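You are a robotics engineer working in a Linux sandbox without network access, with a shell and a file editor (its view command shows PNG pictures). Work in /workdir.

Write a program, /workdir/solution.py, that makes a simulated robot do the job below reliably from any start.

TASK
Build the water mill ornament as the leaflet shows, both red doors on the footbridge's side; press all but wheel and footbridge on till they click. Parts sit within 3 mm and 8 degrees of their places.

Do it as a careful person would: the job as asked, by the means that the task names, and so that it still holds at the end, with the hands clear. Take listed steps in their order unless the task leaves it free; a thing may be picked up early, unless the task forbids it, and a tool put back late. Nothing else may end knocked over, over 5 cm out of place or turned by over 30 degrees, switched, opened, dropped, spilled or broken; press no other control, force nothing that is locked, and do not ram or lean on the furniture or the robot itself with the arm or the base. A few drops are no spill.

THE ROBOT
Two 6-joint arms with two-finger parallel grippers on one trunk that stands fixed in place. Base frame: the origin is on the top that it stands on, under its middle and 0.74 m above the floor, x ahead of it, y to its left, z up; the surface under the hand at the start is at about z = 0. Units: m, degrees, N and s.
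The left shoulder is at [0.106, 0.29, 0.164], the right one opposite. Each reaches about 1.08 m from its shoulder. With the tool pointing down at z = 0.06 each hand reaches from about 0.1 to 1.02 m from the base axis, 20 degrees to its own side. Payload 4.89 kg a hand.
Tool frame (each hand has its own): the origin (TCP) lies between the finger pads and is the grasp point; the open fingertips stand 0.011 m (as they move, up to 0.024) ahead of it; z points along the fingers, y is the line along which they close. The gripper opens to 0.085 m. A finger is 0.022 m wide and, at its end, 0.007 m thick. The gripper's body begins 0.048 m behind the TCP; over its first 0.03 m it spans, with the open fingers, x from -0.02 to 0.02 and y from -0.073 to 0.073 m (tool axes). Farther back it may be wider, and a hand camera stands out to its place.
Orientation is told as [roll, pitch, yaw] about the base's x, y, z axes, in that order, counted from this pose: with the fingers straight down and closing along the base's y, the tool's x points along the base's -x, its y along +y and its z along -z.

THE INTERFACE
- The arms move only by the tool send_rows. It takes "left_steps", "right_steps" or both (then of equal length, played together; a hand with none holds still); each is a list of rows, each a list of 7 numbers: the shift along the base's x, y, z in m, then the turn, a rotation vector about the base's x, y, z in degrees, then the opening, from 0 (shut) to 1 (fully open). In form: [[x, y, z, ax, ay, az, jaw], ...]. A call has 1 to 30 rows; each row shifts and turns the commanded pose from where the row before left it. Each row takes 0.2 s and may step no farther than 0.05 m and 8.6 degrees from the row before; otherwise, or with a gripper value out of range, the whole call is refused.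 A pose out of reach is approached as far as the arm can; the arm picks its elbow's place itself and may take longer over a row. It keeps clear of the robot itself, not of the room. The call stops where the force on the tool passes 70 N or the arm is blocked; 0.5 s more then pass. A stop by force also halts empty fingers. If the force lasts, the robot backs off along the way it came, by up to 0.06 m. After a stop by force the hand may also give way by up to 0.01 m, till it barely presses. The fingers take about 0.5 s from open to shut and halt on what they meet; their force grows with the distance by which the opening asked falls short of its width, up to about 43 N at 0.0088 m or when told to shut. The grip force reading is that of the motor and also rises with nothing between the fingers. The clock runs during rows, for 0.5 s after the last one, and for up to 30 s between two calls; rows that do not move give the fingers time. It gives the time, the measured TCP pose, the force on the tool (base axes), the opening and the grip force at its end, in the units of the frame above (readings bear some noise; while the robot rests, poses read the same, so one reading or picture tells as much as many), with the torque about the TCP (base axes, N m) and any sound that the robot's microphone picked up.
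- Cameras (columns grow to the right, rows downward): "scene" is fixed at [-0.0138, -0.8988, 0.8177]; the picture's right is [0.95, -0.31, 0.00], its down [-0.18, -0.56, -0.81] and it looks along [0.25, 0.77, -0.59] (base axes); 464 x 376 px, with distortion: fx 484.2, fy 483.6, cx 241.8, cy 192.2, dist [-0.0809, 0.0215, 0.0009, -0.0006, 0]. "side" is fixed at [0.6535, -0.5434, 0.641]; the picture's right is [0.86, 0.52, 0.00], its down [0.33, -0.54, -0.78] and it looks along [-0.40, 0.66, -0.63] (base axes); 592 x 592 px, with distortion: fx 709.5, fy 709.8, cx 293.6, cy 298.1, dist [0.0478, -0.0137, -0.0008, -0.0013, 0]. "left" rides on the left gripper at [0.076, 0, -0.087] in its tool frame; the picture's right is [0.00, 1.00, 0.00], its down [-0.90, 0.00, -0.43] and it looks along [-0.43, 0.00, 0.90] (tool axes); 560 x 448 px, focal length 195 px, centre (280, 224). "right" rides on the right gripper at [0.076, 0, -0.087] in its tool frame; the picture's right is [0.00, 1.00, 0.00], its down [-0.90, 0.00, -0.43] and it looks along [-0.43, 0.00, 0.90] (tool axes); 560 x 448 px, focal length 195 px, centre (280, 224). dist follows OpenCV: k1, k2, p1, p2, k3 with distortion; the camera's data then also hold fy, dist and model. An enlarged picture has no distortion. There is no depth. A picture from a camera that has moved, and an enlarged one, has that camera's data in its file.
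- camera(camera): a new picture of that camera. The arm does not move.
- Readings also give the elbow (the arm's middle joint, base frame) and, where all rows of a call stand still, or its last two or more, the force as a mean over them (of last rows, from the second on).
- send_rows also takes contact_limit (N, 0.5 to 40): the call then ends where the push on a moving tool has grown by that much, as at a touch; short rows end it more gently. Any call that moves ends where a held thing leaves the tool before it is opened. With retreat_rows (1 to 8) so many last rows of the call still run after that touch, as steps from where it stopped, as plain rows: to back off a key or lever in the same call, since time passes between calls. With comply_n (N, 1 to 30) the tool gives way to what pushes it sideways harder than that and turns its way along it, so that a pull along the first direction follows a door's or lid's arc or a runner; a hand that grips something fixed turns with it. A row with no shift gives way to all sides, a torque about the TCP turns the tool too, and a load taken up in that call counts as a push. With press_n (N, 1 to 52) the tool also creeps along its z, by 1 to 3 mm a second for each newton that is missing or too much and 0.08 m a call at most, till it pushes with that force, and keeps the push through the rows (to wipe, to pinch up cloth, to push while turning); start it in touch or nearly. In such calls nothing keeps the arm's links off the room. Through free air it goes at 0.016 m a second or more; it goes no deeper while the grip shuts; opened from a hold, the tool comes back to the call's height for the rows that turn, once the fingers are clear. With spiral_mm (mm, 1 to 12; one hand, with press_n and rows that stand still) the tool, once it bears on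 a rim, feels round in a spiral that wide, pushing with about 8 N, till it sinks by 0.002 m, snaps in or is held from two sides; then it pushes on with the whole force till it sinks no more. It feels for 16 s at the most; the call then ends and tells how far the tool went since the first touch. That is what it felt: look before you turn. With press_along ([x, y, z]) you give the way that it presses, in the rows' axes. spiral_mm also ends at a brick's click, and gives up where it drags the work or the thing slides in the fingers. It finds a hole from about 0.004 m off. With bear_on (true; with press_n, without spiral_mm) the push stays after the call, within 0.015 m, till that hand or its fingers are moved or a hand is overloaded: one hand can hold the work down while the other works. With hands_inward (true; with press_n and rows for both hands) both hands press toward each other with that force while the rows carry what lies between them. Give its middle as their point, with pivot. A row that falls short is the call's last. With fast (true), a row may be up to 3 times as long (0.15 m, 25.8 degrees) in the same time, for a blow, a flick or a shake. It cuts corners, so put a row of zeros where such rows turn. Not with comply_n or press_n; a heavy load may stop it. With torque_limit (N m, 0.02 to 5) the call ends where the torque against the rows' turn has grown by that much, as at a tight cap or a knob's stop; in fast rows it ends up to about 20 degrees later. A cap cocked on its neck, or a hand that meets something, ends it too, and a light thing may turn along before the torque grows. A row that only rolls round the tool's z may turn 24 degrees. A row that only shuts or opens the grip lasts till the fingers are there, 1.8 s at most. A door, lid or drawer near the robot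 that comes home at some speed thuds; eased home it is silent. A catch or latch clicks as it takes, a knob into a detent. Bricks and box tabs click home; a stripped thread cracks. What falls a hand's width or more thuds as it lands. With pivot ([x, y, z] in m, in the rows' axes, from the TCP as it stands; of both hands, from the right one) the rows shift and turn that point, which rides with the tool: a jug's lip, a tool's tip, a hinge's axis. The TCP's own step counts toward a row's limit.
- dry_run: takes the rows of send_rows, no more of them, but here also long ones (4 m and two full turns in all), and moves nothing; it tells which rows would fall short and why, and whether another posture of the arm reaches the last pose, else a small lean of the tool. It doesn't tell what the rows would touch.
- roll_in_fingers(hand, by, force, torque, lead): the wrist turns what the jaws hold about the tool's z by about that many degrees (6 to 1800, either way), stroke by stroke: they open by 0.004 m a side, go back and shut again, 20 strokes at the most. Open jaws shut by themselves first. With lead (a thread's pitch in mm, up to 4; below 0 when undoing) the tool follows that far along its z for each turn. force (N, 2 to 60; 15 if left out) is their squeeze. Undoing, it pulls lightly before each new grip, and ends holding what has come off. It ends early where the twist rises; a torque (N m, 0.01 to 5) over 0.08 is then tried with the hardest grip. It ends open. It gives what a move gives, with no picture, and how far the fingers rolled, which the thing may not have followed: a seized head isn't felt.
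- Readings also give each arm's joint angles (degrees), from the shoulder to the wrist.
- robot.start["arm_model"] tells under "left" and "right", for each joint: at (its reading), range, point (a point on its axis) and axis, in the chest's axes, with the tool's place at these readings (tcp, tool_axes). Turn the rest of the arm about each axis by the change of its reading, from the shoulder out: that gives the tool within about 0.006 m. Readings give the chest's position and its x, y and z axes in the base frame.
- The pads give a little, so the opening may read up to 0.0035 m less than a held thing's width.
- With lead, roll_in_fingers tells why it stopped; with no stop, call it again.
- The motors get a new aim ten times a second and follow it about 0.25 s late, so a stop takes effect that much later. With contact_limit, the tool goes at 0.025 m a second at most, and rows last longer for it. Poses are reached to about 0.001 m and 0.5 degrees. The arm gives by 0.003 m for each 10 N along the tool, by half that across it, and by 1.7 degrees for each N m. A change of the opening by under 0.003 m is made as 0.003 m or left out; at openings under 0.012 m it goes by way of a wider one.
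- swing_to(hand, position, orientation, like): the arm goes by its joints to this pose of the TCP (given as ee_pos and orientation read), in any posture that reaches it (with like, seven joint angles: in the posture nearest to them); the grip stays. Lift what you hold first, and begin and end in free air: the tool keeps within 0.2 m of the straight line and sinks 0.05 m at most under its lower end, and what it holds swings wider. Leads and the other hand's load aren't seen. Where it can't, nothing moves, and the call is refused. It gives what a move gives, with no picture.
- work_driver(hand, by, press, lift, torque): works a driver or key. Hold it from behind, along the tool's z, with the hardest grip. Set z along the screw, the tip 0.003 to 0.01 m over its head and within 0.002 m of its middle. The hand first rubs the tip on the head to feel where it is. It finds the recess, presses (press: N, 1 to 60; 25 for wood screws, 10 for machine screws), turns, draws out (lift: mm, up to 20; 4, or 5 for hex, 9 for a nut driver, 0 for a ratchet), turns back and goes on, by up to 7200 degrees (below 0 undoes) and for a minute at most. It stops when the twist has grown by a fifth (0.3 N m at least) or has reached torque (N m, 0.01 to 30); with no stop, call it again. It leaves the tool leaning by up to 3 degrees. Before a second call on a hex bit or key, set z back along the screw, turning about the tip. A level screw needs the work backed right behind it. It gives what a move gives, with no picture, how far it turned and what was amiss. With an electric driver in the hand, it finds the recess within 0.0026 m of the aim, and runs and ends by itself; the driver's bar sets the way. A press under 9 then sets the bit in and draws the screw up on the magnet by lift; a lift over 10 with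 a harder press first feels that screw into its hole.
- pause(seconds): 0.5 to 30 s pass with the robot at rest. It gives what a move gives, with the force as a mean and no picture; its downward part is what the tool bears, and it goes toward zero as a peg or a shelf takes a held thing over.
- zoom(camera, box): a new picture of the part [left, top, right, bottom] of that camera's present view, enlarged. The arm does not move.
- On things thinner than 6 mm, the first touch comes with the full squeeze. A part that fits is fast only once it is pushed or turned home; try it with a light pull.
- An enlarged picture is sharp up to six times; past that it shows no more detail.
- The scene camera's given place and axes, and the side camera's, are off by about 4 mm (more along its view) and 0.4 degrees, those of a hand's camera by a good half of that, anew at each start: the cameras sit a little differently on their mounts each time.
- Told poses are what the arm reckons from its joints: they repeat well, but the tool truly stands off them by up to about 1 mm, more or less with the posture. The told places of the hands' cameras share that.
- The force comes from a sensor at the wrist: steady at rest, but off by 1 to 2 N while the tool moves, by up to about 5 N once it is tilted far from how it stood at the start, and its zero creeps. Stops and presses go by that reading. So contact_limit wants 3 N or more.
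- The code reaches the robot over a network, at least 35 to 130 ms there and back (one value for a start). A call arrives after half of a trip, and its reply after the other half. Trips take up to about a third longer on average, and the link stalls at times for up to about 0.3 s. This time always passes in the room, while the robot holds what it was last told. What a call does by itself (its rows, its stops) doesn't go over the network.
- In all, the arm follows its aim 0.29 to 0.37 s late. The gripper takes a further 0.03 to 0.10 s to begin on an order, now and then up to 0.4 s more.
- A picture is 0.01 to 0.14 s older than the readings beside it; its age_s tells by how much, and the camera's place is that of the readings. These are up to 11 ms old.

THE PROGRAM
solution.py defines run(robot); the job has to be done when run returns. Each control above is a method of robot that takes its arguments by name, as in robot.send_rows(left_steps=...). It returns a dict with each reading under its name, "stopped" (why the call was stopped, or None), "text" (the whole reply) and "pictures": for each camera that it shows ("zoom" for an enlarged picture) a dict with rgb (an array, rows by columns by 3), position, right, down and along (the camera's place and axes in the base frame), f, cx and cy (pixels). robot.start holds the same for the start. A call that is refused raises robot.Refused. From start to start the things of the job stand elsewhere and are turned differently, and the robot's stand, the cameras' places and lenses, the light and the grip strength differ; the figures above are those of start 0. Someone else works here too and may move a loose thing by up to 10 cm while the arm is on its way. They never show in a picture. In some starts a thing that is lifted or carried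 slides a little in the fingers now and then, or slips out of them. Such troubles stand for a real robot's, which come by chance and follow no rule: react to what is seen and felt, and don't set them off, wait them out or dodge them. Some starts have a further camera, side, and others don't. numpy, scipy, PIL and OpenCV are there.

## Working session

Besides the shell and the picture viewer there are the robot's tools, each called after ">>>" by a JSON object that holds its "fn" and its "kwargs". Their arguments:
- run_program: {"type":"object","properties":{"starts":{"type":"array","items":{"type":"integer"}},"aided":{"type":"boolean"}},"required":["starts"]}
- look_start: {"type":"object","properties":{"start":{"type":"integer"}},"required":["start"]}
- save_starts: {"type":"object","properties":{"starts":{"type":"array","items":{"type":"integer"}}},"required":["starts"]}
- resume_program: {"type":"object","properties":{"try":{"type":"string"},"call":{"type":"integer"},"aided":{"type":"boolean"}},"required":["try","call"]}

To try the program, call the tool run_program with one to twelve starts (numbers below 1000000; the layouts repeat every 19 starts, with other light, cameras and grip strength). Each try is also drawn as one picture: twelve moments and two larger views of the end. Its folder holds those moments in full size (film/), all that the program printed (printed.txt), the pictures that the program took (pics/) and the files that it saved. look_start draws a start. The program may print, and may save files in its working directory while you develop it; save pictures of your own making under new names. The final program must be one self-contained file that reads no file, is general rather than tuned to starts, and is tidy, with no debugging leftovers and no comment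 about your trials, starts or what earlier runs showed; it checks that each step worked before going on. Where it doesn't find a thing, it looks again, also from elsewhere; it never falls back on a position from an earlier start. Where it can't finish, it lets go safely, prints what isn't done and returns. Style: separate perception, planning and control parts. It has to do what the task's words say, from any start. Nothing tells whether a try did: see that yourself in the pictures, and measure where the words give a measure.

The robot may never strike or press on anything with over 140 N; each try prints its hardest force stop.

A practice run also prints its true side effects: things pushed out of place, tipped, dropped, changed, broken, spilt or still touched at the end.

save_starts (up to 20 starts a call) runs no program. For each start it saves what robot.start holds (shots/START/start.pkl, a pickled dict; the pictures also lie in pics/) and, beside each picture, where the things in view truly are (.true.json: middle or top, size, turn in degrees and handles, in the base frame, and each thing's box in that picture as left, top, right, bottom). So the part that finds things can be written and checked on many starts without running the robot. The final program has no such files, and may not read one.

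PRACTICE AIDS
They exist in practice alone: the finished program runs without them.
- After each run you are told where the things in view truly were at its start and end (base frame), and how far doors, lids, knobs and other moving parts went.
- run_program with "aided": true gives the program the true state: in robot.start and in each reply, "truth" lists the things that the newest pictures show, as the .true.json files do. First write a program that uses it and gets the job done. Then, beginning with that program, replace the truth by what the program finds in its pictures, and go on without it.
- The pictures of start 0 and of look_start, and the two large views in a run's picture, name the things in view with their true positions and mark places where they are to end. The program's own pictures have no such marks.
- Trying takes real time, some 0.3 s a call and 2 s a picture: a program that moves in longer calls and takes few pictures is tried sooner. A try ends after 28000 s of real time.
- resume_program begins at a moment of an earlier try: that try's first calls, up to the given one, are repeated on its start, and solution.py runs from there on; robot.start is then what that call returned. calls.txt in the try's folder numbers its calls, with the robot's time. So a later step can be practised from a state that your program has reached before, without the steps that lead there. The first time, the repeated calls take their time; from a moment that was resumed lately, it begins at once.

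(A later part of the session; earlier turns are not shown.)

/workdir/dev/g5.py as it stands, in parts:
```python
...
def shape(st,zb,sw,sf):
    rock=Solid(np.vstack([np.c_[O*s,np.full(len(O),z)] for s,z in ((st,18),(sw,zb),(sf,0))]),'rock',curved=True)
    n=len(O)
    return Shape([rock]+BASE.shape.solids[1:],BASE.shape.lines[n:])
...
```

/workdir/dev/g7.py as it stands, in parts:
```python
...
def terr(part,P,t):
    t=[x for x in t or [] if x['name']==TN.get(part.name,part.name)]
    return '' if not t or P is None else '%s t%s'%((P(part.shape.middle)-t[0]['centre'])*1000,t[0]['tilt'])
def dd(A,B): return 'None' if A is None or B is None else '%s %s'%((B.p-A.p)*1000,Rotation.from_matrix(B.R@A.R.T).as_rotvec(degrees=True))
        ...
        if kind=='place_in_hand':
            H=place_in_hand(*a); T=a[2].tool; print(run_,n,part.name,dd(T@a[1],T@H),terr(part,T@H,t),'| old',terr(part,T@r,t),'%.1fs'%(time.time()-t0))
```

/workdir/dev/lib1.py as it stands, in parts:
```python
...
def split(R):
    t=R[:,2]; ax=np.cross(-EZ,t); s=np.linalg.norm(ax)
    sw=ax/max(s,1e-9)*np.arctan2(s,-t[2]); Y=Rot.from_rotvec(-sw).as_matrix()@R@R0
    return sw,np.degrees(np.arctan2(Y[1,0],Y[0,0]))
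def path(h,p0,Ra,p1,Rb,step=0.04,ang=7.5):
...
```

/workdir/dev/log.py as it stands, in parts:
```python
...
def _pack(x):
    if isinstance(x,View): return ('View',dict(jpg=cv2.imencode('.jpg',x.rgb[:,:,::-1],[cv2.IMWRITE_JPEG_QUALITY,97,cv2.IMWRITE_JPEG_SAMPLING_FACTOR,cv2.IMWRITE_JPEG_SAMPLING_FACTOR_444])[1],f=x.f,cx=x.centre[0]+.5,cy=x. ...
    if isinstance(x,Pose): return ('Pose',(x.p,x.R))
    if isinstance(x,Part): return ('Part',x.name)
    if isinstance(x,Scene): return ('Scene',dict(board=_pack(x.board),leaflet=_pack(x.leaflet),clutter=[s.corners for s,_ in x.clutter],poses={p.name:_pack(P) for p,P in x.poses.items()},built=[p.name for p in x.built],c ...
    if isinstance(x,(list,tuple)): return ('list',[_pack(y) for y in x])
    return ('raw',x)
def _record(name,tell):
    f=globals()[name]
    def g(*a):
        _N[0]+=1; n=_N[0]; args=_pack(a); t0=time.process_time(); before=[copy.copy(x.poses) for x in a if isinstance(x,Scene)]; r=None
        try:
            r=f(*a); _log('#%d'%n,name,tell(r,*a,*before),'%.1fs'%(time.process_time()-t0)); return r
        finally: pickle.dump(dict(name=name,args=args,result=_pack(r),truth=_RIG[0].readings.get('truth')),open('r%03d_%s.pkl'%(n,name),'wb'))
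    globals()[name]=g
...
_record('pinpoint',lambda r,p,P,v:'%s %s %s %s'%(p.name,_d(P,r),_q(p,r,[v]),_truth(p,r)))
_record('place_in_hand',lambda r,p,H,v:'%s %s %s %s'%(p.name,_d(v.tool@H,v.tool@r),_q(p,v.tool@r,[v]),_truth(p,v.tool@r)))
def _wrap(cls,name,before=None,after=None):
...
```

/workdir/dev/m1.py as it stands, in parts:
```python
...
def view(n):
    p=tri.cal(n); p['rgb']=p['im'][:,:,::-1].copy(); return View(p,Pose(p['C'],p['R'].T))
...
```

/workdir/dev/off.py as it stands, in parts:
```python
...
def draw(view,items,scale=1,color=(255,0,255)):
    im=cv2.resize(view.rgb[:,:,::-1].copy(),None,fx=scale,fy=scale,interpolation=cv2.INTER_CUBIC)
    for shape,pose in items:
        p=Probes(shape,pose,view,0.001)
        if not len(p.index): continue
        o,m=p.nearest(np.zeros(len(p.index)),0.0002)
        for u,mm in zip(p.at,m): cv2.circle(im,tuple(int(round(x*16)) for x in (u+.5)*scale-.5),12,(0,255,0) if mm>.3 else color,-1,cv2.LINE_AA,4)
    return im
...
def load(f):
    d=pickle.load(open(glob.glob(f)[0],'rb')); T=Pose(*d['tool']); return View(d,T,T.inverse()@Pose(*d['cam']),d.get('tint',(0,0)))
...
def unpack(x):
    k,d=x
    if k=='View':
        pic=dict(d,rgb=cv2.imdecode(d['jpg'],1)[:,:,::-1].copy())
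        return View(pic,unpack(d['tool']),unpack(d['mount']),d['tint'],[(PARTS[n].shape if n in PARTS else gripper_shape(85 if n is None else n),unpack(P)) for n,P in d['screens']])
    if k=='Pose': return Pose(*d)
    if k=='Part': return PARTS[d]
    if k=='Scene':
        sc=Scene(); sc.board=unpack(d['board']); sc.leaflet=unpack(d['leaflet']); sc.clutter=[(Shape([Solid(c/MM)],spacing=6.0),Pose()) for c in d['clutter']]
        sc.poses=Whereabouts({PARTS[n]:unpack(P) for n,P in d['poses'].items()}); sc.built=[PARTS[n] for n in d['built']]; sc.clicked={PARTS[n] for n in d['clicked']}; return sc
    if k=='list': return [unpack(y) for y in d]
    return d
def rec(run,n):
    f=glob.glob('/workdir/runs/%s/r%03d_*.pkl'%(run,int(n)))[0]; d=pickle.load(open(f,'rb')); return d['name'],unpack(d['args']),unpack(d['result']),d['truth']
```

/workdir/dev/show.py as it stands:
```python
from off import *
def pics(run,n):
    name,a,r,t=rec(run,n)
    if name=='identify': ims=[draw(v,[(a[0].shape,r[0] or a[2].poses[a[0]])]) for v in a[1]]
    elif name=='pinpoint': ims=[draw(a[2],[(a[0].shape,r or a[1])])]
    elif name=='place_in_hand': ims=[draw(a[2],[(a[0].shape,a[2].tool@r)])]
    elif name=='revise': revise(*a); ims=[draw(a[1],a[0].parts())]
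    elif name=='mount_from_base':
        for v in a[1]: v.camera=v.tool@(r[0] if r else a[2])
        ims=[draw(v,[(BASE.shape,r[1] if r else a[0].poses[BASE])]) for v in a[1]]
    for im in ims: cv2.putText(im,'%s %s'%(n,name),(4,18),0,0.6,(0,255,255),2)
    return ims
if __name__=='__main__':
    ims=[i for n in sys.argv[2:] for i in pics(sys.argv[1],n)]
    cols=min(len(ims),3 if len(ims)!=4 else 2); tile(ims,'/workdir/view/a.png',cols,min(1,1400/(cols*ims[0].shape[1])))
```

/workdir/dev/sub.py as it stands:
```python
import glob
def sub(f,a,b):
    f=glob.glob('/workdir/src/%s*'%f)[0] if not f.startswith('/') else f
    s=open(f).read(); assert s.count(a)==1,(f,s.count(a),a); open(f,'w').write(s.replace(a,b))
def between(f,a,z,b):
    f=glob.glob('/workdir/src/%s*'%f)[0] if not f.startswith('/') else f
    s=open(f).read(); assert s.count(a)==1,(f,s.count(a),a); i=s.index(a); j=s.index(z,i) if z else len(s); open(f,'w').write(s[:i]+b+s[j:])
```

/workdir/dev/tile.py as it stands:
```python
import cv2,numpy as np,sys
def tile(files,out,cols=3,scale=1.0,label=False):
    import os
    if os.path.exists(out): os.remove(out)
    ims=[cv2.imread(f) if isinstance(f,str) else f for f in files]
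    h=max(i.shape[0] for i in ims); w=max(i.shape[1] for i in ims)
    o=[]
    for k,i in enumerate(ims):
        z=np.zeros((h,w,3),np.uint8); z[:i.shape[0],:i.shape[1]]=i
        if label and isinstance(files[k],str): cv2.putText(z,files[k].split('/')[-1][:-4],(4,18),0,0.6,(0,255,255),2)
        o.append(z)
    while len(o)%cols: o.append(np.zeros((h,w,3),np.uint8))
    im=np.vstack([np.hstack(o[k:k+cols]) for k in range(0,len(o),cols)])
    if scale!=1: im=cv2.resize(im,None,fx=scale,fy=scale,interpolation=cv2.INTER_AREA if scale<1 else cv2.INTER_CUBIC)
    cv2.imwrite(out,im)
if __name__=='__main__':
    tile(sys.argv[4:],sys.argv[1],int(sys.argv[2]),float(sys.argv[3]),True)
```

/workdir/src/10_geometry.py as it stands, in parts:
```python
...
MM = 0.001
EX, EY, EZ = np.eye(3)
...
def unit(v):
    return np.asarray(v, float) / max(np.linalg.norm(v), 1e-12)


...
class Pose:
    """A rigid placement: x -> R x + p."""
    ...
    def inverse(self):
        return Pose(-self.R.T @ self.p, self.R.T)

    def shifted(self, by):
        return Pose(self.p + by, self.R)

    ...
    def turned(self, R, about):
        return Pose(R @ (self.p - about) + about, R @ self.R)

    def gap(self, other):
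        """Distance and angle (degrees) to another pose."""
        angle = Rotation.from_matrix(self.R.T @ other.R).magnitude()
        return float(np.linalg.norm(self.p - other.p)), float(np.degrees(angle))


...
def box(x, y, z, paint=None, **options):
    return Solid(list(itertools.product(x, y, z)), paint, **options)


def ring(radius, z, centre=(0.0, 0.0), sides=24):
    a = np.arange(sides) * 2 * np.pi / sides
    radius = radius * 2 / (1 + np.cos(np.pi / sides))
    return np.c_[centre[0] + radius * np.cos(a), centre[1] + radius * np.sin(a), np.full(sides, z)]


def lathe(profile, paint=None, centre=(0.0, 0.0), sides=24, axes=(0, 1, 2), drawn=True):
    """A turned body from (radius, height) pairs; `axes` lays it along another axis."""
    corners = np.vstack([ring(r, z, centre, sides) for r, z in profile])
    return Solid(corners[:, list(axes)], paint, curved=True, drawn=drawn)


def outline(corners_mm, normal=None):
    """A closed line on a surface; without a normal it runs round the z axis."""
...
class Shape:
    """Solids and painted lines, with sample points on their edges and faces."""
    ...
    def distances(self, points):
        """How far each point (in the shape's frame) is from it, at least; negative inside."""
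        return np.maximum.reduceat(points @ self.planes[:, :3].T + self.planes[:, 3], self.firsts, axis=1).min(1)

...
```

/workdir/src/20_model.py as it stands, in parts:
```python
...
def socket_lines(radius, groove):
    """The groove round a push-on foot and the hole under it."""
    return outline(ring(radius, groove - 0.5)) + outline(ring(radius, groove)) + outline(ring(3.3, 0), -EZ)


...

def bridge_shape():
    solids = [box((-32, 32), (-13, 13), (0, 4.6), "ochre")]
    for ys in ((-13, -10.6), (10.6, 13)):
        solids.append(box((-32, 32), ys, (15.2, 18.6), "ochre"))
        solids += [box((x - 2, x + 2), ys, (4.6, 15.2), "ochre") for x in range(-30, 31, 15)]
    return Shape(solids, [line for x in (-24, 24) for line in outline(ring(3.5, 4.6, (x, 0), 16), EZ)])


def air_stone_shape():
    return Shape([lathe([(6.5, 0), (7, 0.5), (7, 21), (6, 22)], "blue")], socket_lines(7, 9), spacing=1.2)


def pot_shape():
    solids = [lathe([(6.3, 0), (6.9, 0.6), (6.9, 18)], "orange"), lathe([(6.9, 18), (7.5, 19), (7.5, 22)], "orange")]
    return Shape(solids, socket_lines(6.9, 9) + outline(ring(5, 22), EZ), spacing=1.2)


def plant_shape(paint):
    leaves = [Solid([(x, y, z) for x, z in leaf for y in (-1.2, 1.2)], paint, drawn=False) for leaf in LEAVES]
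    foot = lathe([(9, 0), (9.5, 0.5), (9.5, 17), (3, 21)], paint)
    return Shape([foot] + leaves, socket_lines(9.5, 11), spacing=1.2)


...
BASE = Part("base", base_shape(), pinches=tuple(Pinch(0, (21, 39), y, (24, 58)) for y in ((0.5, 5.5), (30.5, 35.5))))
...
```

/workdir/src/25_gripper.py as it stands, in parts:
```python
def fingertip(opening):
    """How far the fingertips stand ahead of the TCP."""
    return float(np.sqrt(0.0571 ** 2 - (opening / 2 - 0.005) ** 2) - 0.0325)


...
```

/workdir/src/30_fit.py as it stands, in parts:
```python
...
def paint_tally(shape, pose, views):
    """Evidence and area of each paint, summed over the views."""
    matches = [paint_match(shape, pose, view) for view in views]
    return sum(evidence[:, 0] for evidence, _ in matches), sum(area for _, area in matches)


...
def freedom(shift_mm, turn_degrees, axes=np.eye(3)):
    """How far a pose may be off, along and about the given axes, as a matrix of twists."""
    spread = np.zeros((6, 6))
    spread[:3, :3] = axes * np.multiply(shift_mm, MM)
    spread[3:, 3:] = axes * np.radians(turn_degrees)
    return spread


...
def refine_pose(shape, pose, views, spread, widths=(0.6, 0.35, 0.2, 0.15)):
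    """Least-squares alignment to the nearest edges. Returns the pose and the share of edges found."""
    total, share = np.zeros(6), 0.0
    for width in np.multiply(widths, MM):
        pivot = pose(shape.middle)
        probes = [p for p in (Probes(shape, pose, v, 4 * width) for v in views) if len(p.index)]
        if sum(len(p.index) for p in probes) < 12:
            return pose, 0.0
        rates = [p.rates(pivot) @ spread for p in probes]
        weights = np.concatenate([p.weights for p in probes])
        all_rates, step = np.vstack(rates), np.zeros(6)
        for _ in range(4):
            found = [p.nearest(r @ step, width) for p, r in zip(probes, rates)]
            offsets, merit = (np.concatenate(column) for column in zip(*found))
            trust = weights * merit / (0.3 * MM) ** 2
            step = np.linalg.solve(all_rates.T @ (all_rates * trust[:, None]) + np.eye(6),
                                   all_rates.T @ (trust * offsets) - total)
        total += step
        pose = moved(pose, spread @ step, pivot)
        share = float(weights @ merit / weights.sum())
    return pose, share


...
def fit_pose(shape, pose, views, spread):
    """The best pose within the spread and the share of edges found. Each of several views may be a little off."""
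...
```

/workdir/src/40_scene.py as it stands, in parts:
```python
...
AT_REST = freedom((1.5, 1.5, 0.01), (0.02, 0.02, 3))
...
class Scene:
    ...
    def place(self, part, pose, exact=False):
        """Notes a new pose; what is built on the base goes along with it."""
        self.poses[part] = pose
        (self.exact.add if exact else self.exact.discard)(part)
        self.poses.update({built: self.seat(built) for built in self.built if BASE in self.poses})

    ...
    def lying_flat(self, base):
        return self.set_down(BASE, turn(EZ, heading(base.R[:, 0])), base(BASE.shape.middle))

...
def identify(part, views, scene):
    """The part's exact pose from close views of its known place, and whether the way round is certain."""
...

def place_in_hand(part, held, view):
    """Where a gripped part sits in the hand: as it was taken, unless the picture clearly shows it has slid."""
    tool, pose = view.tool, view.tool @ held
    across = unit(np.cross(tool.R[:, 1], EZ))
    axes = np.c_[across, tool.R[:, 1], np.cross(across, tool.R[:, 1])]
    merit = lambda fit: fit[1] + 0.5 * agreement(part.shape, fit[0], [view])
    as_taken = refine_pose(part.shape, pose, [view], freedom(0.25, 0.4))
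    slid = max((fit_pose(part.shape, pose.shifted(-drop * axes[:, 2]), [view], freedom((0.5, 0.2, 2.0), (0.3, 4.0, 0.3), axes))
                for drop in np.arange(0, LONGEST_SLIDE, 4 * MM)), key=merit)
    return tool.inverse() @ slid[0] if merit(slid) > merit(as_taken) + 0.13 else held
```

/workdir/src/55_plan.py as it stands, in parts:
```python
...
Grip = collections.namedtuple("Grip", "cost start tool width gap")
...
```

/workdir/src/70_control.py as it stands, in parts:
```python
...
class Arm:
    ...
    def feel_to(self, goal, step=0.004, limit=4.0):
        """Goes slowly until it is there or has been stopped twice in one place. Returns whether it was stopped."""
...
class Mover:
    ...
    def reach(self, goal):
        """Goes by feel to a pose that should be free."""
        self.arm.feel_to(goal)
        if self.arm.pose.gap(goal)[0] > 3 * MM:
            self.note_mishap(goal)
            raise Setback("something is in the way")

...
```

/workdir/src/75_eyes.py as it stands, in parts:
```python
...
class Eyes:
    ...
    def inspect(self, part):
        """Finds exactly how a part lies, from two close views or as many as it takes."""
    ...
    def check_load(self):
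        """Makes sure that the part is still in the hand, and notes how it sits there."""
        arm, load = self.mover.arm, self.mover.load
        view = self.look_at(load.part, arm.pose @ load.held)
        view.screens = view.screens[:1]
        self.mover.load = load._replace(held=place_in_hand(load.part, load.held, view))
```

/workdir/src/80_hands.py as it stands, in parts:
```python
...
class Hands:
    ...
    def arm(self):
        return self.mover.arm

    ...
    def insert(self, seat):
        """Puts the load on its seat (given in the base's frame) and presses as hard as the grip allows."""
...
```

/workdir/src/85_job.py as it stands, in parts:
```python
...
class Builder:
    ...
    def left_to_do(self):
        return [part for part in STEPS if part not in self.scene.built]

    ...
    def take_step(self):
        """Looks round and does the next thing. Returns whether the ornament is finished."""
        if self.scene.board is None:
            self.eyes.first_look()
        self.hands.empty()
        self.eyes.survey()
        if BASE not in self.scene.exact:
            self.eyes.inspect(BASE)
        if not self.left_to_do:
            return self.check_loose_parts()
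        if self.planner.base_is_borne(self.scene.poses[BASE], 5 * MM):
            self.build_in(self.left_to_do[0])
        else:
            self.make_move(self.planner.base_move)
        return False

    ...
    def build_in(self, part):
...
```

```bash
cd /workdir; sed -n '606,611p' runs/017_start27/calls.txt | cut -c1-330; cd dev; export OMP_NUM_THREADS=1; cat > g10.py <<'E'
from g7 import *
def views_of(name,runs='017_*'):
    out=[]
    for f in sorted(glob.glob('/workdir/runs/%s/r*.pkl'%runs)):
        if 'identify' in f or 'pinpoint' in f:
            d=pickle.load(open(f,'rb'))
            if d['args'][1][0][1]!=name: continue
            k,a,r,t=rec(f.split('/')[-2],os.path.basename(f)[1:4])
            if k=='identify' and r[1]: out+=[(v,r[0]) for v in a[1]]
            if k=='pinpoint' and r: out.append((a[2],r))
    return out
def tune(make,p,data,steps=(0.4,0.2,0.1)):
    def score(p):
        sh=make(**p); return np.mean([refine_pose(sh,P,[v],freedom((0.5,0.5,0.01),0.5,v.camera.R),(0.4,0.2,0.15))[1] for v,P in data])
    best=score(p); print('start',best,len(data))
    for s in steps:
        for k in p:
            for d in (s,-s):
                while True:
                    q=dict(p); q[k]=round(p[k]+d,2); x=score(q)
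                    if x>best+0.001: p,best=q,x
                    else: break
    print(best,p)
def pot(r=6.9,R=7.5,z1=18,z2=19,h=22,rh=5,g=9,rb=6.3):
    return Shape([lathe([(rb,0),(r,.6),(r,z1)],'orange'),lathe([(r,z1),(R,z2),(R,h)],'orange')],socket_lines(r,g)+outline(ring(rh,h),EZ),spacing=1.2)
def bridge(L=32,W=13,d=4.6,w=10.6,z1=15.2,z2=18.6,p=2,hr=3.5,X=30):
    solids=[box((-L,L),(-W,W),(0,d),'ochre')]
    for ys in ((-W,-w),(w,W)):
        solids.append(box((-L,L),ys,(z1,z2),'ochre')); solids+=[box((x-p,x+p),ys,(d,z1),'ochre') for x in np.linspace(-X,X,5)]
    return Shape(solids,[l for x in (-24,24) for l in outline(ring(hr,d,(x,0),16),EZ)])
if __name__=='__main__':
    import inspect
    f,name={'pot':(pot,'chimney pot'),'bridge':(bridge,'footbridge')}[sys.argv[1]]
    tune(f,{k:v.default for k,v in inspect.signature(f).parameters.items()},views_of(name))
E
python3 g10.py pot > a.out & python3 g10.py bridge; wait; cat a.out; python3 - <<'E'
from off import *
print([(x['name'],x['size']) for x in rec('017_start2',3)[3]])
E
```

```text
606 1191.0 s send_rows
607 1191.0 s zoom
608 1193.7 s send_rows
609 1195.6 s send_rows
610 1196.8 s send_rows
611 1200.8 s send_rows
start 0.46715227850370306 12
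0.5586751312772131 {'L': 31.9, 'W': 12.9, 'd': 4.5, 'w': 10.6, 'z1': 15.1, 'z2': 18.3, 'p': 1.8, 'hr': 3.5, 'X': 30}
start 0.5304646543746301 15
0.5679472396601928 {'r': 6.8, 'R': 7.6, 'z1': 18, 'z2': 19, 'h': 22.1, 'rh': 4.9, 'g': 9, 'rb': 6.2}
[('ornament rock base', [0.262, 0.137, 0.058]), ('mill wheel', [0.056, 0.042, 0.056]), ('footbridge', [0.064, 0.026, 0.019]), ('air stone', [0.014, 0.014, 0.022]), ('stone mill storey', [0.05, 0.05, 0.045]), ('timbered mill storey', [0.05, 0.05, 0.039]), ('mill roof', [0.052, 0.062, 0.042]), ('chimney pot', [0.015, 0.015, 0.022]), ('green plastic plant', [0.034, 0.019, 0.078]), ('red plastic plant', [0.034, 0.019, 0.078]), ('blue project board', [0.6, 0.29, 0.009]), ('wooden wheel rest', [0.06, 0.056, 0.044]), ('water mill leaflet', [0.42, 0.193, 0.265])]
```

```bash
cd /workdir/dev; export OMP_NUM_THREADS=1; python3 - <<'E'
from sub import *
between('20','def bridge_shape():','def air_stone_shape','''def bridge_shape():
    solids = [box((-31.9, 31.9), (-12.9, 12.9), (0, 4.5), "ochre")]
    for ys in ((-12.9, -10.6), (10.6, 12.9)):
        solids.append(box((-31.9, 31.9), ys, (15.1, 18.4), "ochre"))
        solids += [box((x - 1.8, x + 1.8), ys, (4.5, 15.1), "ochre") for x in range(-30, 31, 15)]
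    return Shape(solids, [line for x in (-24, 24) for line in outline(ring(3.5, 4.5, (x, 0), 16), EZ)])


''')
between('20','def pot_shape():','def plant_shape','''def pot_shape():
    solids = [lathe([(6.2, 0), (6.8, 0.6), (6.8, 18)], "orange"), lathe([(6.8, 18), (7.5, 19), (7.5, 21.9)], "orange"),
              lathe([(4.9, 21.8), (4.9, 22.02)])]
    return Shape(solids, socket_lines(6.8, 9), spacing=1.2)


''')
sub('20','''    """The groove round a push-on foot and the hole under it."""
    return outline(ring(radius, groove - 0.5)) + outline(ring(radius, groove)) + outline(ring(3.3, 0), -EZ)''','''    """The groove round a push-on foot and the hole under it, which counts threefold as it tells the ends apart."""
    return outline(ring(radius, groove - 0.5)) + outline(ring(radius, groove)) + 3 * outline(ring(3.3, 0), -EZ)''')
between('40','def place_in_hand(',None,'''def between_pads(part, grip, held):
    pad = np.array(list(itertools.product(np.arange(-10, 11, 2), [grip.width / 2 - 1.5], np.arange(-36, 0, 2)))) * MM
    return part.shape.distances(held.inverse()(pad + fingertip(grip.width * MM) * EZ)).min() < 0


def place_in_hand(part, grip, held, view):
    """Where a gripped part sits in the hand: as it was taken, unless the picture clearly shows it has slid."""
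    pose, into_tool, closing = view.tool @ held, view.tool.inverse(), view.tool.R[:, 1]
    across = unit(np.cross(closing, EZ))
    up = np.cross(across, closing)
    spread = freedom((0.5, 0.2, 2.0), (0.3, 4.0, 0.3), np.c_[across, closing, up])
    starts = [pose.shifted(-drop * up) for drop in np.arange(0, 0.04, 4 * MM)]
    fits = [refine_pose(part.shape, pose, [view], freedom(0.25, 0.4))]
    fits += [fit_pose(part.shape, start, [view], spread) for start in starts if between_pads(part, grip, into_tool @ start)]
    tallies = np.array([np.sum(paint_tally(part.shape, found, [view]), 1)
                        / np.sum((found(part.shape.middle) - view.camera.p) ** 2) for found, _ in fits])
    merits = [share for _, share in fits] + tallies[:, 0] / max(tallies[:, 1].max(), 1e-6)
    return into_tool @ fits[merits.argmax()][0] if merits.max() > merits[0] + 0.13 else held
''')
sub('30','share = float(weights @ merit / weights.sum())','share = float(weights @ merit / (weights.sum() + 8))')
sub('75','place_in_hand(load.part, load.held, view)','place_in_hand(*load, view)')
sub('70','''        self.arm.feel_to(goal)
        if self.arm.pose.gap(goal)[0] > 3 * MM:''','''        self.arm.feel_to(goal, limit=8)
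        if self.arm.pose.gap(goal)[0] > 3 * MM:''')
sub('85','''            self.build_in(self.left_to_do[0])
''','''            self.scene.place(BASE, self.scene.lying_flat(self.scene.poses[BASE]), exact=True)
            self.build_in(self.left_to_do[0])
''')
sub('/workdir/dev/log.py',"_record('place_in_hand',lambda r,p,H,v:","_record('place_in_hand',lambda r,p,g,H,v:")
sub('/workdir/dev/log.py',"    if isinstance(x,Part): return","    if isinstance(x,Grip): return ('Grip',(x.cost,_pack(x.start),_pack(x.tool),x.width,x.gap))\n    if isinstance(x,Part): return")
sub('/workdir/dev/off.py',"    if k=='Part': return","    if k=='Grip': return Grip(d[0],unpack(d[1]),unpack(d[2]),d[3],d[4])\n    if k=='Part': return")
sub('/workdir/dev/off.py',"return d['name'],unpack(d['args']),unpack(d['result']),d['truth']","""a=unpack(d['args'])
    if d['name']=='place_in_hand' and len(a)==3: a.insert(1,Grip(0,None,None,{'air':14,'whe':19,'sto':50,'tim':50,'roo':52,'chi':14.6,'foo':26,'gre':19,'red':19}[a[0].name[:3]],5))
    return d['name'],a,unpack(d['result']),d['truth']""")
sub('/workdir/dev/show.py',"ims=[draw(a[2],[(a[0].shape,a[2].tool@r)])]","ims=[draw(a[3],[(a[0].shape,a[3].tool@r)])]")
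sub('/workdir/dev/g7.py',"T=a[2].tool; print(run_,n,part.name,dd(T@a[1],T@H),terr(part,T@H,t),'| old',terr(part,T@r,t),'%.1fs'%(time.time()-t0))","""T=a[3].tool
            e=terr(part,T@H,t); big=e and np.abs(np.array(e[1:e.index(']')].split(),float)).max()>1.4
            if H is not a[2] or big: print(run_,n,part.name,dd(T@a[2],T@H),e,'| taken',terr(part,T@a[2],t))""")
E
cat > g11.py <<'E'
from g7 import *
for f in sorted(glob.glob('/workdir/runs/%s/r*_identify.pkl'%sys.argv[1])):
    d=pickle.load(open(f,'rb'))
    if d['args'][1][0][1] not in ('air stone','chimney pot'): continue
    run=f.split('/')[-2]; n=os.path.basename(f)[1:4]; k,a,r,t=rec(run,n); part,views,sc=a
    if r[0] is None or len(views)>2 or (run.startswith('016') and part.name[0]=='c'): continue
    out=[]
    for al in part.alike:
        P,s=fit_pose(part.shape,r[0]@Pose().turned(al,part.shape.middle),views,AT_REST); out.append((s,P.R[2,2]))
    print(run[-2:],n,part.name[:3],'%.2f %+.2f up%.0f'%(out[0][0],out[0][0]-out[1][0],out[0][1]),terr(part,r[0],t).split()[-1:],end='; ')
E
python3 g7.py place_in_hand all '01[467]_*' > a.out 2>&1 & python3 g11.py '01[67]_*'; wait; echo; cat a.out
```

```text
18 004 air 0.56 +0.24 up-0 ['t90']; 18 010 air 0.55 +0.19 up1 ['t0']; 18 015 air 0.56 +0.19 up1 ['t0']; 18 020 air 0.55 +0.20 up1 ['t0']; 18 025 air 0.56 +0.20 up1 ['t0']; 18 030 air 0.56 +0.20 up1 ['t0']; 18 035 air 0.56 +0.19 up1 ['t0']; 18 040 air 0.54 +0.20 up1 ['t0']; 18 045 air 0.56 +0.21 up1 ['t0']; t2 004 air 0.63 +0.33 up0 ['t90']; t2 007 air 0.66 +0.24 up1 ['t0']; 27 004 air 0.64 +0.31 up-0 ['t90']; 27 007 air 0.60 +0.29 up-0 ['t90']; 27 010 air 0.64 +0.22 up1 ['t0']; t2 004 air 0.66 +0.36 up0 ['t90']; t2 007 air 0.67 +0.34 up0 ['t90']; t2 012 air 0.64 +0.15 up-1 ['t180']; t2 020 air 0.54 +0.14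 up-1 ['t180']; t2 026 air 0.59 +0.14 up-1 ['t180']; t2 030 air 0.51 +0.23 up-0 ['t90']; t2 033 air 0.50 +0.22 up-0 ['t90']; t2 036 air 0.50 +0.23 up-0 ['t90']; t2 039 air 0.52 +0.19 up1 ['t0']; t2 076 chi 0.48 +0.31 up0 ['t88']; t2 079 chi 0.50 +0.32 up0 ['t88']; t2 082 chi 0.52 +0.32 up1 ['t0']; 27 004 air 0.64 +0.33 up-0 ['t90']; 27 007 air 0.61 +0.27 up0 ['t90']; 27 010 air 0.58 +0.24 up0 ['t90']; 27 013 air 0.62 +0.28 up0 ['t90']; 27 016 air 0.64 +0.23 up1 ['t0']; 27 052 chi 0.48 +0.31 up0 ['t88']; 27 055 chi 0.58 +0.35 up1 ['t0']; 
014_start2 006 air stone [0. 0. 0.] [0. 0. 0.] [ 1.4 -0.3  2.8] t3 | taken [ 1.4 -0.3  2.8] t3
014_start2 023 wheel [ 0.2 -2.5 -5.1] [-1.7  0.3 -0.1] [ 0.5 -2.6 -6.9] t1 | taken [ 0.3 -0.1 -1.8] t1
016_start18 060 stone storey [  0.2  -0.1 -22.2] [-0.   0.   0.2] [ 0.5 -0.3 -0.2] t0 | taken [ 0.3 -0.2 22. ] t0
016_start18 062 stone storey [  0.1  -0.1 -22.2] [ 0.1 -0.1  0.2] [0.1 0.2 0.3] t0 | taken [ 0.1  0.3 22.5] t0
016_start18 064 stone storey [  0.1  -0.1 -22.2] [0.  0.1 0.2] [ 0.1 -0.2  0. ] t0 | taken [-0.1 -0.1 22.2] t0
016_start2 006 air stone [-0.5  1.  -3.4] [-0.2  0.  -0.3] [0.5 0.  1.8] t0 | taken [ 1.  -1.   5.2] t0
017_start2 038 air stone [ 1.   1.6 -0.1] [ 2.1 -0.9  0.2] [-0.7 -0.7  0.1] t1 | taken [-1.6 -1.9  0.2] t1
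017_start2 047 wheel [0. 0. 0.] [0. 0. 0.] [-0.3 -0.4 -1.8] t0 | taken [-0.3 -0.4 -1.8] t0
017_start2 097 green plant [0. 0. 0.] [0. 0. 0.] [-0.2 -0.8  3.2] t100 | taken [-0.2 -0.8  3.2] t100
017_start27 024 wheel [ 0.1  2.  -5.6] [-6.9  0.  -0.8] [ 0.8  2.5 -6.9] t0 | taken [ 0.7  0.5 -1.2] t0
017_start27 080 green plant [0. 0. 0.] [0. 0. 0.] [-0.1  0.1  1.5] t1 | taken [-0.1  0.1  1.5] t1
017_start27 094 red plant [ 0.4 -1.2  1.3] [-2.  -0.   0.3] [-0.6  0.8  2.6] t2 | taken [-0.9  0.6  1.4] t2
017_start27 108 red plant [0. 0. 0.] [0. 0. 0.] [-2.3 -0.3  1.8] t2 | taken [-2.3 -0.3  1.8] t2
```

```bash
cd /workdir/dev; export OMP_NUM_THREADS=1; cat > g12.py <<'E'
from g7 import *
k,a,r,t=rec('017_start27',24); part,g,H,v=a
v.rgb=np.uint8(np.clip(v.rgb*1.8,0,255))
ims=[draw(v,[(part.shape,v.tool@H)],1.3),draw(v,[(part.shape,v.tool@place_in_hand(*a))],1.3)]
k,a,r,t=rec('017_start27',22); print(k)
P=identify(*a)[0]
for v in a[1]:
    Q,s=refine_pose(part.shape,P,[v],freedom((0.5,0.5,0.01),0.5,v.camera.R)); print(s)
    v.rgb=np.uint8(np.clip(v.rgb*1.6,0,255)); ims.append(draw(v,[(part.shape,Q)],1.3))
tile(ims,'/workdir/view/a.png',2,0.95)
E
python3 g12.py
```

```text
identify
0.25543064120148623
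0.27323262589845937
```

View /workdir/view/a.png

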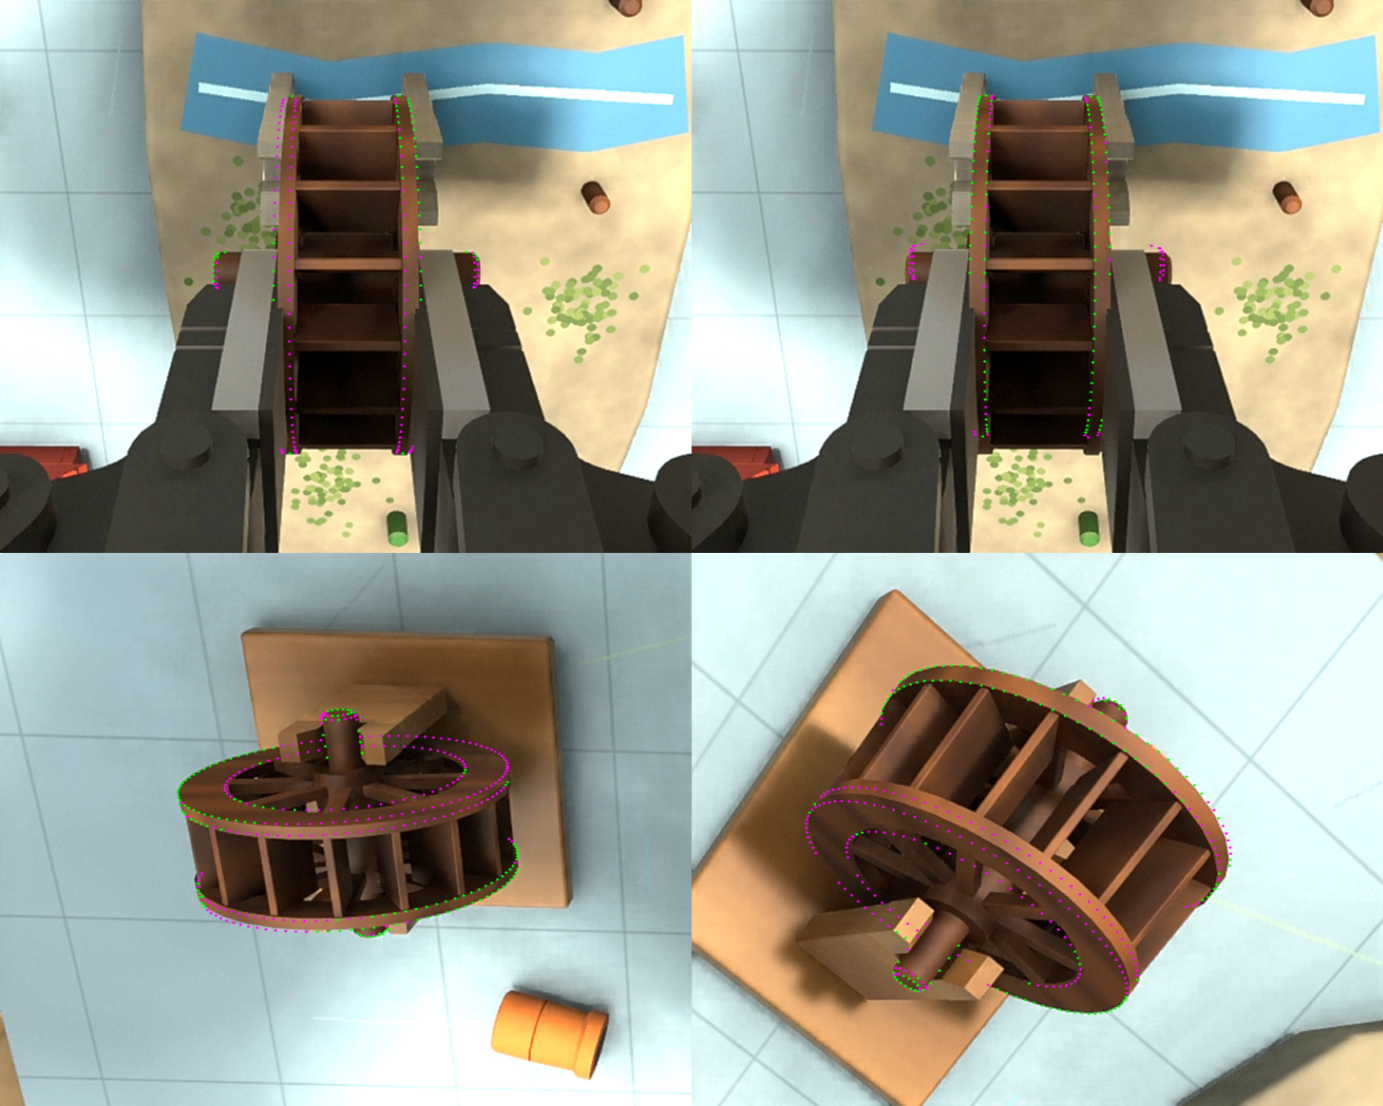

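```bash
cd /workdir; ls; wc -l src/*; cat src/20_model.py
```

```text
dev
old
pics
runs
shots
solution.py
src
start0
view
   19 src/00_head.py
  208 src/10_geometry.py
  192 src/20_model.py
   34 src/25_gripper.py
  263 src/30_fit.py
  315 src/40_scene.py
   66 src/50_kin.py
  318 src/55_plan.py
  150 src/70_control.py
  120 src/75_eyes.py
  162 src/80_hands.py
   99 src/85_job.py
 1946 total
# ---------------------------------------------------------------------------
# Model of the kit (millimetres; every part stands on z = 0 as it is built in)
# ---------------------------------------------------------------------------

ROCK_TOP = 18.0
ROCK_OUTLINE = [(-131.0, 17.9), (-124.4, 39.0), (-97.8, 55.2), (-58.8, 62.0), (-19.4, 64.7), (16.0, 66.0),
                (55.5, 63.7), (92.5, 54.2), (116.8, 37.4), (127.3, 17.8), (128.5, -1.8), (124.9, -21.1),
                (116.1, -41.3), (94.3, -59.2), (55.8, -68.5), (17.5, -69.1), (-22.4, -68.3), (-58.7, -66.8),
                (-99.6, -60.2), (-123.8, -42.6), (-128.5, -21.5)]
STREAM_BANKS = [((24.6, 57.8), (48.5, 52.4)), ((17.0, 23.4), (41.8, 22.1)), ((21.8, -14.1), (46.6, -14.9)),
                ((19.2, -40.0), (44.2, -38.9)), ((24.5, -63.1), (48.5, -57.6))]
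RIPPLE = [(35.4, 52.6), (30.5, 22.7), (35.4, -14.4), (32.9, -57.9)]
MILL, BEARINGS, NOZZLE, CHIMNEY = (-32.0, 18.0), (30.0, 18.0), (72.0, 22.0), (-16.0, 0.0)
GREEN_PEG, RED_PEG, BRIDGE_PEGS = (-102.0, 2.0), (102.0, -16.0), ((9.0, -42.0), (57.0, -42.0))
LEAVES = [[(-2, 21), (-14.5, 40), (-16, 50), (-14.5, 56.5), (-7, 49), (1, 21)],
          [(-2, 21), (-10.3, 56), (-7, 70), (-3, 63), (1, 21)],
          [(-2, 21), (-4.2, 64), (1, 78), (4.8, 67), (2, 21)],
          [(0, 21), (4, 61), (9.5, 66), (11, 60), (9.5, 47), (2, 21)],
          [(1, 21), (4.5, 42), (10.5, 49), (16.7, 52), (17, 44), (13, 33)]]


def spigot(centre, bottom, top, paint):
    steps = ((21.45, bottom), (21.45, top - 1.5), (19.95, top))
    return Solid([(centre[0] + a * h, centre[1] + b * h, z) for a in (-1, 1) for b in (-1, 1) for h, z in steps], paint)


def peg(centre, radius, bottom, top):
    return lathe([(radius, bottom), (radius, top - 1), (radius - 1, top)], None, centre, sides=16)


def fork(centre, inner, bottom, notch, top, paint):
    """Two notched posts that take the wheel's axle."""
    solids = []
    for side in (-1, 1):
        ys = (centre[1] + side * inner, centre[1] + side * (inner + 5))
        solids.append(box((centre[0] - 9, centre[0] + 9), ys, (bottom, notch), paint))
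        prong = ((3.6, notch), (9, notch), (9, top), (5.8, top), (3.6, top - 4))
        solids += [Solid([(centre[0] + s * x, y, z) for y in ys for x, z in prong], paint) for s in (-1, 1)]
    return solids


def socket_lines(radius, groove):
    """The groove round a push-on foot and the hole under it, which counts threefold as it tells the ends apart."""
    return outline(ring(radius, groove - 0.5)) + outline(ring(radius, groove)) + 3 * outline(ring(3.3, 0), -EZ)


def base_shape():
    flat = lambda points, z=ROCK_TOP: np.c_[points, np.full(len(points), z)]
    left, right = np.array(STREAM_BANKS).transpose(1, 0, 2)
    levels = ((1.012, 0), (1.006, ROCK_TOP - 0.9), (0.995, ROCK_TOP))
    solids = [Solid(np.vstack([flat(np.multiply(ROCK_OUTLINE, scale), z) for scale, z in levels]), "rock", curved=True)]
    for a, b in zip(STREAM_BANKS, STREAM_BANKS[1:]):
        solids.append(Solid(np.vstack([flat(a + b, ROCK_TOP - 1), flat(a + b, ROCK_TOP + 0.12)]), "water", drawn=False))
    solids += [spigot(MILL, ROCK_TOP, 24, "grey"), peg(NOZZLE, 3, ROCK_TOP, 26)]
    solids += [peg(p, 3, ROCK_TOP, 27) for p in (GREEN_PEG, RED_PEG)] + [peg(p, 2.5, ROCK_TOP, 27) for p in BRIDGE_PEGS]
    solids += fork(BEARINGS, 12.5, ROCK_TOP, 48.8, 58, "rock") + [box((69, 75), (55, 75), (6, 12), drawn=False)]
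    ripple = np.vstack([flat(RIPPLE) + 1.2 * EX, flat(RIPPLE)[::-1] - 1.2 * EX])
    lines = [flat(np.vstack([left, right[::-1]])), ripple]
    return Shape(solids, [piece for line in lines for piece in outline(line, EZ)])


def storey_shape(height, paint):
    door = box((-7, 7), (-25.12, -24), (0, 24), "door", drawn=False)
    return Shape([box((-25, 25), (-25, 25), (0, height), paint), spigot((0, 0), height, height + 5, paint), door])


def roof_shape():
    gables = [(x, y, z) for x in (-26, 26) for y, z in ((-31, 8), (31, 8), (0, 34))]
    return Shape([box((-26, 26), (-27, 27), (0, 8), "red"), Solid(gables, "red"),
                  box((-24, -8), (-8, 8), (26, 35), "grey"), peg(CHIMNEY, 3, 35, 42)])


def wheel_shape():
    """Its origin is the middle of the axle, which lies along y."""
    across = (0, 2, 1)
    solids = [lathe([(28, 7.5 * s), (28, 9.5 * s)], "brown", sides=32, axes=across) for s in (-1, 1)]
    solids += [lathe([(26.5, -7.5), (26.5, 7.5)], "brown", axes=across, drawn=False),
               lathe([(5.5, -11.7), (5.5, 11.7)], "brown", sides=16, axes=across, drawn=False),
               lathe([(2.4, -21), (3, -20.4), (3, 20.4), (2.4, 21)], "brown", sides=16, axes=across)]
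    return Shape(solids, [line for s in (-1, 1) for line in outline(ring(20.5, 9.5 * s, sides=32)[:, across], s * EY)])


def bridge_shape():
    solids = [box((-31.9, 31.9), (-12.9, 12.9), (0, 4.5), "ochre")]
    for ys in ((-12.9, -10.6), (10.6, 12.9)):
        solids.append(box((-31.9, 31.9), ys, (15.1, 18.4), "ochre"))
        solids += [box((x - 1.8, x + 1.8), ys, (4.5, 15.1), "ochre") for x in range(-30, 31, 15)]
    return Shape(solids, [line for x in (-24, 24) for line in outline(ring(3.5, 4.5, (x, 0), 16), EZ)])


def air_stone_shape():
    return Shape([lathe([(6.5, 0), (7, 0.5), (7, 21), (6, 22)], "blue")], socket_lines(7, 9), spacing=1.2)


def pot_shape():
    solids = [lathe([(6.2, 0), (6.8, 0.6), (6.8, 18)], "orange"), lathe([(6.8, 18), (7.5, 19), (7.5, 21.9)], "orange"),
              lathe([(4.9, 21.8), (4.9, 22.02)])]
    return Shape(solids, socket_lines(6.8, 9), spacing=1.2)


def plant_shape(paint):
    leaves = [Solid([(x, y, z) for x, z in leaf for y in (-1.2, 1.2)], paint, drawn=False) for leaf in LEAVES]
    foot = lathe([(9, 0), (9.5, 0.5), (9.5, 17), (3, 21)], paint)
    return Shape([foot] + leaves, socket_lines(9.5, 11), spacing=1.2)


def turns(axis, count):
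    return tuple(turn(axis, 360 * k / count) for k in range(count))


# A box in a part whose two faces across `axis` take the pads; `cost` tells against it.
Pinch = collections.namedtuple("Pinch", "axis x y z cost", defaults=[0.0])
# Where the fingertips bear when they press a part home, how far apart, and their headings.
Push = collections.namedtuple("Push", "point opening headings")


@dataclasses.dataclass(eq=False)
class Part:
    name: str
    shape: Shape
    seat: tuple = (0, 0, 0)
    lead: float = 0.0             # how far it slides onto its peg
    pinches: tuple = ()
    push: Push = None             # None for the parts that do not click
    axle: np.ndarray = None       # the axis about which the gripped piece is round
    same: tuple = turns(EZ, 1)    # turns that make no difference once it is built in
    alike: tuple = turns(EZ, 1)   # turns that do, but look much the same
    leafy: bool = False

    @property
    def spins(self):
        """Turns about the axle, where they change nothing."""
        return turns(EZ, 1) if self.axle is None or self.leafy else turns(self.axle, 12)

    def rests(self):
        """The attitudes in which it can lie on a flat top, the upright one first."""
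        corners, downs = self.shape.corners - self.shape.swatches.points.mean(0), []
        for *down, offset in sorted(ConvexHull(corners).equations, key=lambda face: (face[2] > -0.999, -face[3])):
            nudged = np.array([swing(EZ, down) @ spin @ turn(EX, 12) @ EZ for spin in turns(EZ, 12)])
            steady = (corners @ nudged.T).max(0).min() > -offset - 0.1 * MM
            twins = [a @ b @ c @ down for a in self.same for b in self.alike for c in self.spins]
            if steady and not any(angle_between(twin, known) < 25 for twin in twins for known in downs):
                downs.append(down)
        return [swing(down, -EZ) for down in downs]


def storey(name, height, paint, level, lead):
    pinches = tuple(Pinch(axis, (-25, 25), (-25, 25), (0, height)) for axis in (0, 1))
    return Part(name, storey_shape(height, paint), (*MILL, level), lead, pinches,
                Push((0, 0, height + 5), 0, range(0, 360, 90)), alike=turns(EZ, 4))


def stub(name, shape, seat, lead, radius):
    pinches = (Pinch(0, (-radius, radius), (0, 0), (1, 22)), Pinch(2, (-5, 5), (-5, 5), (0, 22), 2.0))
    return Part(name, shape, seat, lead, pinches, Push((0, 0, 22), 0, range(0, 360, 30)),
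                axle=EZ, same=turns(EZ, 12), alike=turns(EX, 2))


def plant(name, paint, place):
    pinches = (Pinch(0, (-9.5, 9.5), (0, 0), (1, 17)), Pinch(1, (0, 0), (-9.5, 9.5), (1, 17)))
    return Part(name, plant_shape(paint), (*place, ROCK_TOP), 9, pinches, Push((0, 0, 19.2), 12, (0, 180)),
                axle=EZ, same=turns(EZ, 2), leafy=True)


BASE = Part("base", base_shape(), pinches=tuple(Pinch(0, (21, 39), y, (24, 58)) for y in ((0.5, 5.5), (30.5, 35.5))))
WHEEL_REST = Part("wheel rest", Shape([box((-30, 30), (-28, 28), (0, 5), "wood")] + fork((0, 0), 13, 5, 35, 44, None)))
WHEEL_ON_REST = Pose((0, 0, 38 * MM))
WHEEL = Part("wheel", wheel_shape(), (*BEARINGS, 51.8), 9,
             (Pinch(1, (-14, 14), (-9.5, 9.5), (11, 27)), Pinch(0, (-28, 28), (-9, 9), (0, 0), 3.0)),
             axle=EY, same=turns(EZ, 2))

# In the leaflet's order. Seated, every part has the base's own axes, so both doors face the footbridge.
STEPS = [
    stub("air stone", air_stone_shape(), (*NOZZLE, ROCK_TOP), 8, 7.0),
    WHEEL,
    storey("stone storey", 40, "grey", ROCK_TOP, 6),
    storey("timbered storey", 34, "cream", 58, 5),
    Part("roof", roof_shape(), (*MILL, 92), 5,
         (Pinch(0, (-26, 26), (-14, 14), (0, 22)), Pinch(1, (-26, 26), (-31, 31), (8, 8), 3.0)),
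         Push((4, 0, 34), 0, (90, 270)), alike=turns(EZ, 2)),
    stub("chimney pot", pot_shape(), (*np.add(MILL, CHIMNEY), 127), 7, 7.3),
    Part("footbridge", bridge_shape(), (*np.mean(BRIDGE_PEGS, 0), ROCK_TOP), 9,
         (Pinch(1, (-32, 32), (-13, 13), (0, 18.6)), Pinch(0, (-32, 32), (-13, 13), (0, 4.6), 2.0)), same=turns(EZ, 2)),
    plant("green plant", "green", GREEN_PEG),
    plant("red plant", "crimson", RED_PEG),
]

BOARD = Shape([box((-300, 300), (-145, 145), (0, 9), "board")], spacing=4.0)
BOARD_TOP = BOARD.high[2]
LEAFLET = Shape([Solid([(x, y, z) for x in (-212, 212) for y, z in ((0, 0), (0, 4), (120, 267), (195, 0))])], spacing=6.0)
TRUNK = Shape([box((-200, 62), (-60, 60), (0, 700))], spacing=8.0)
```

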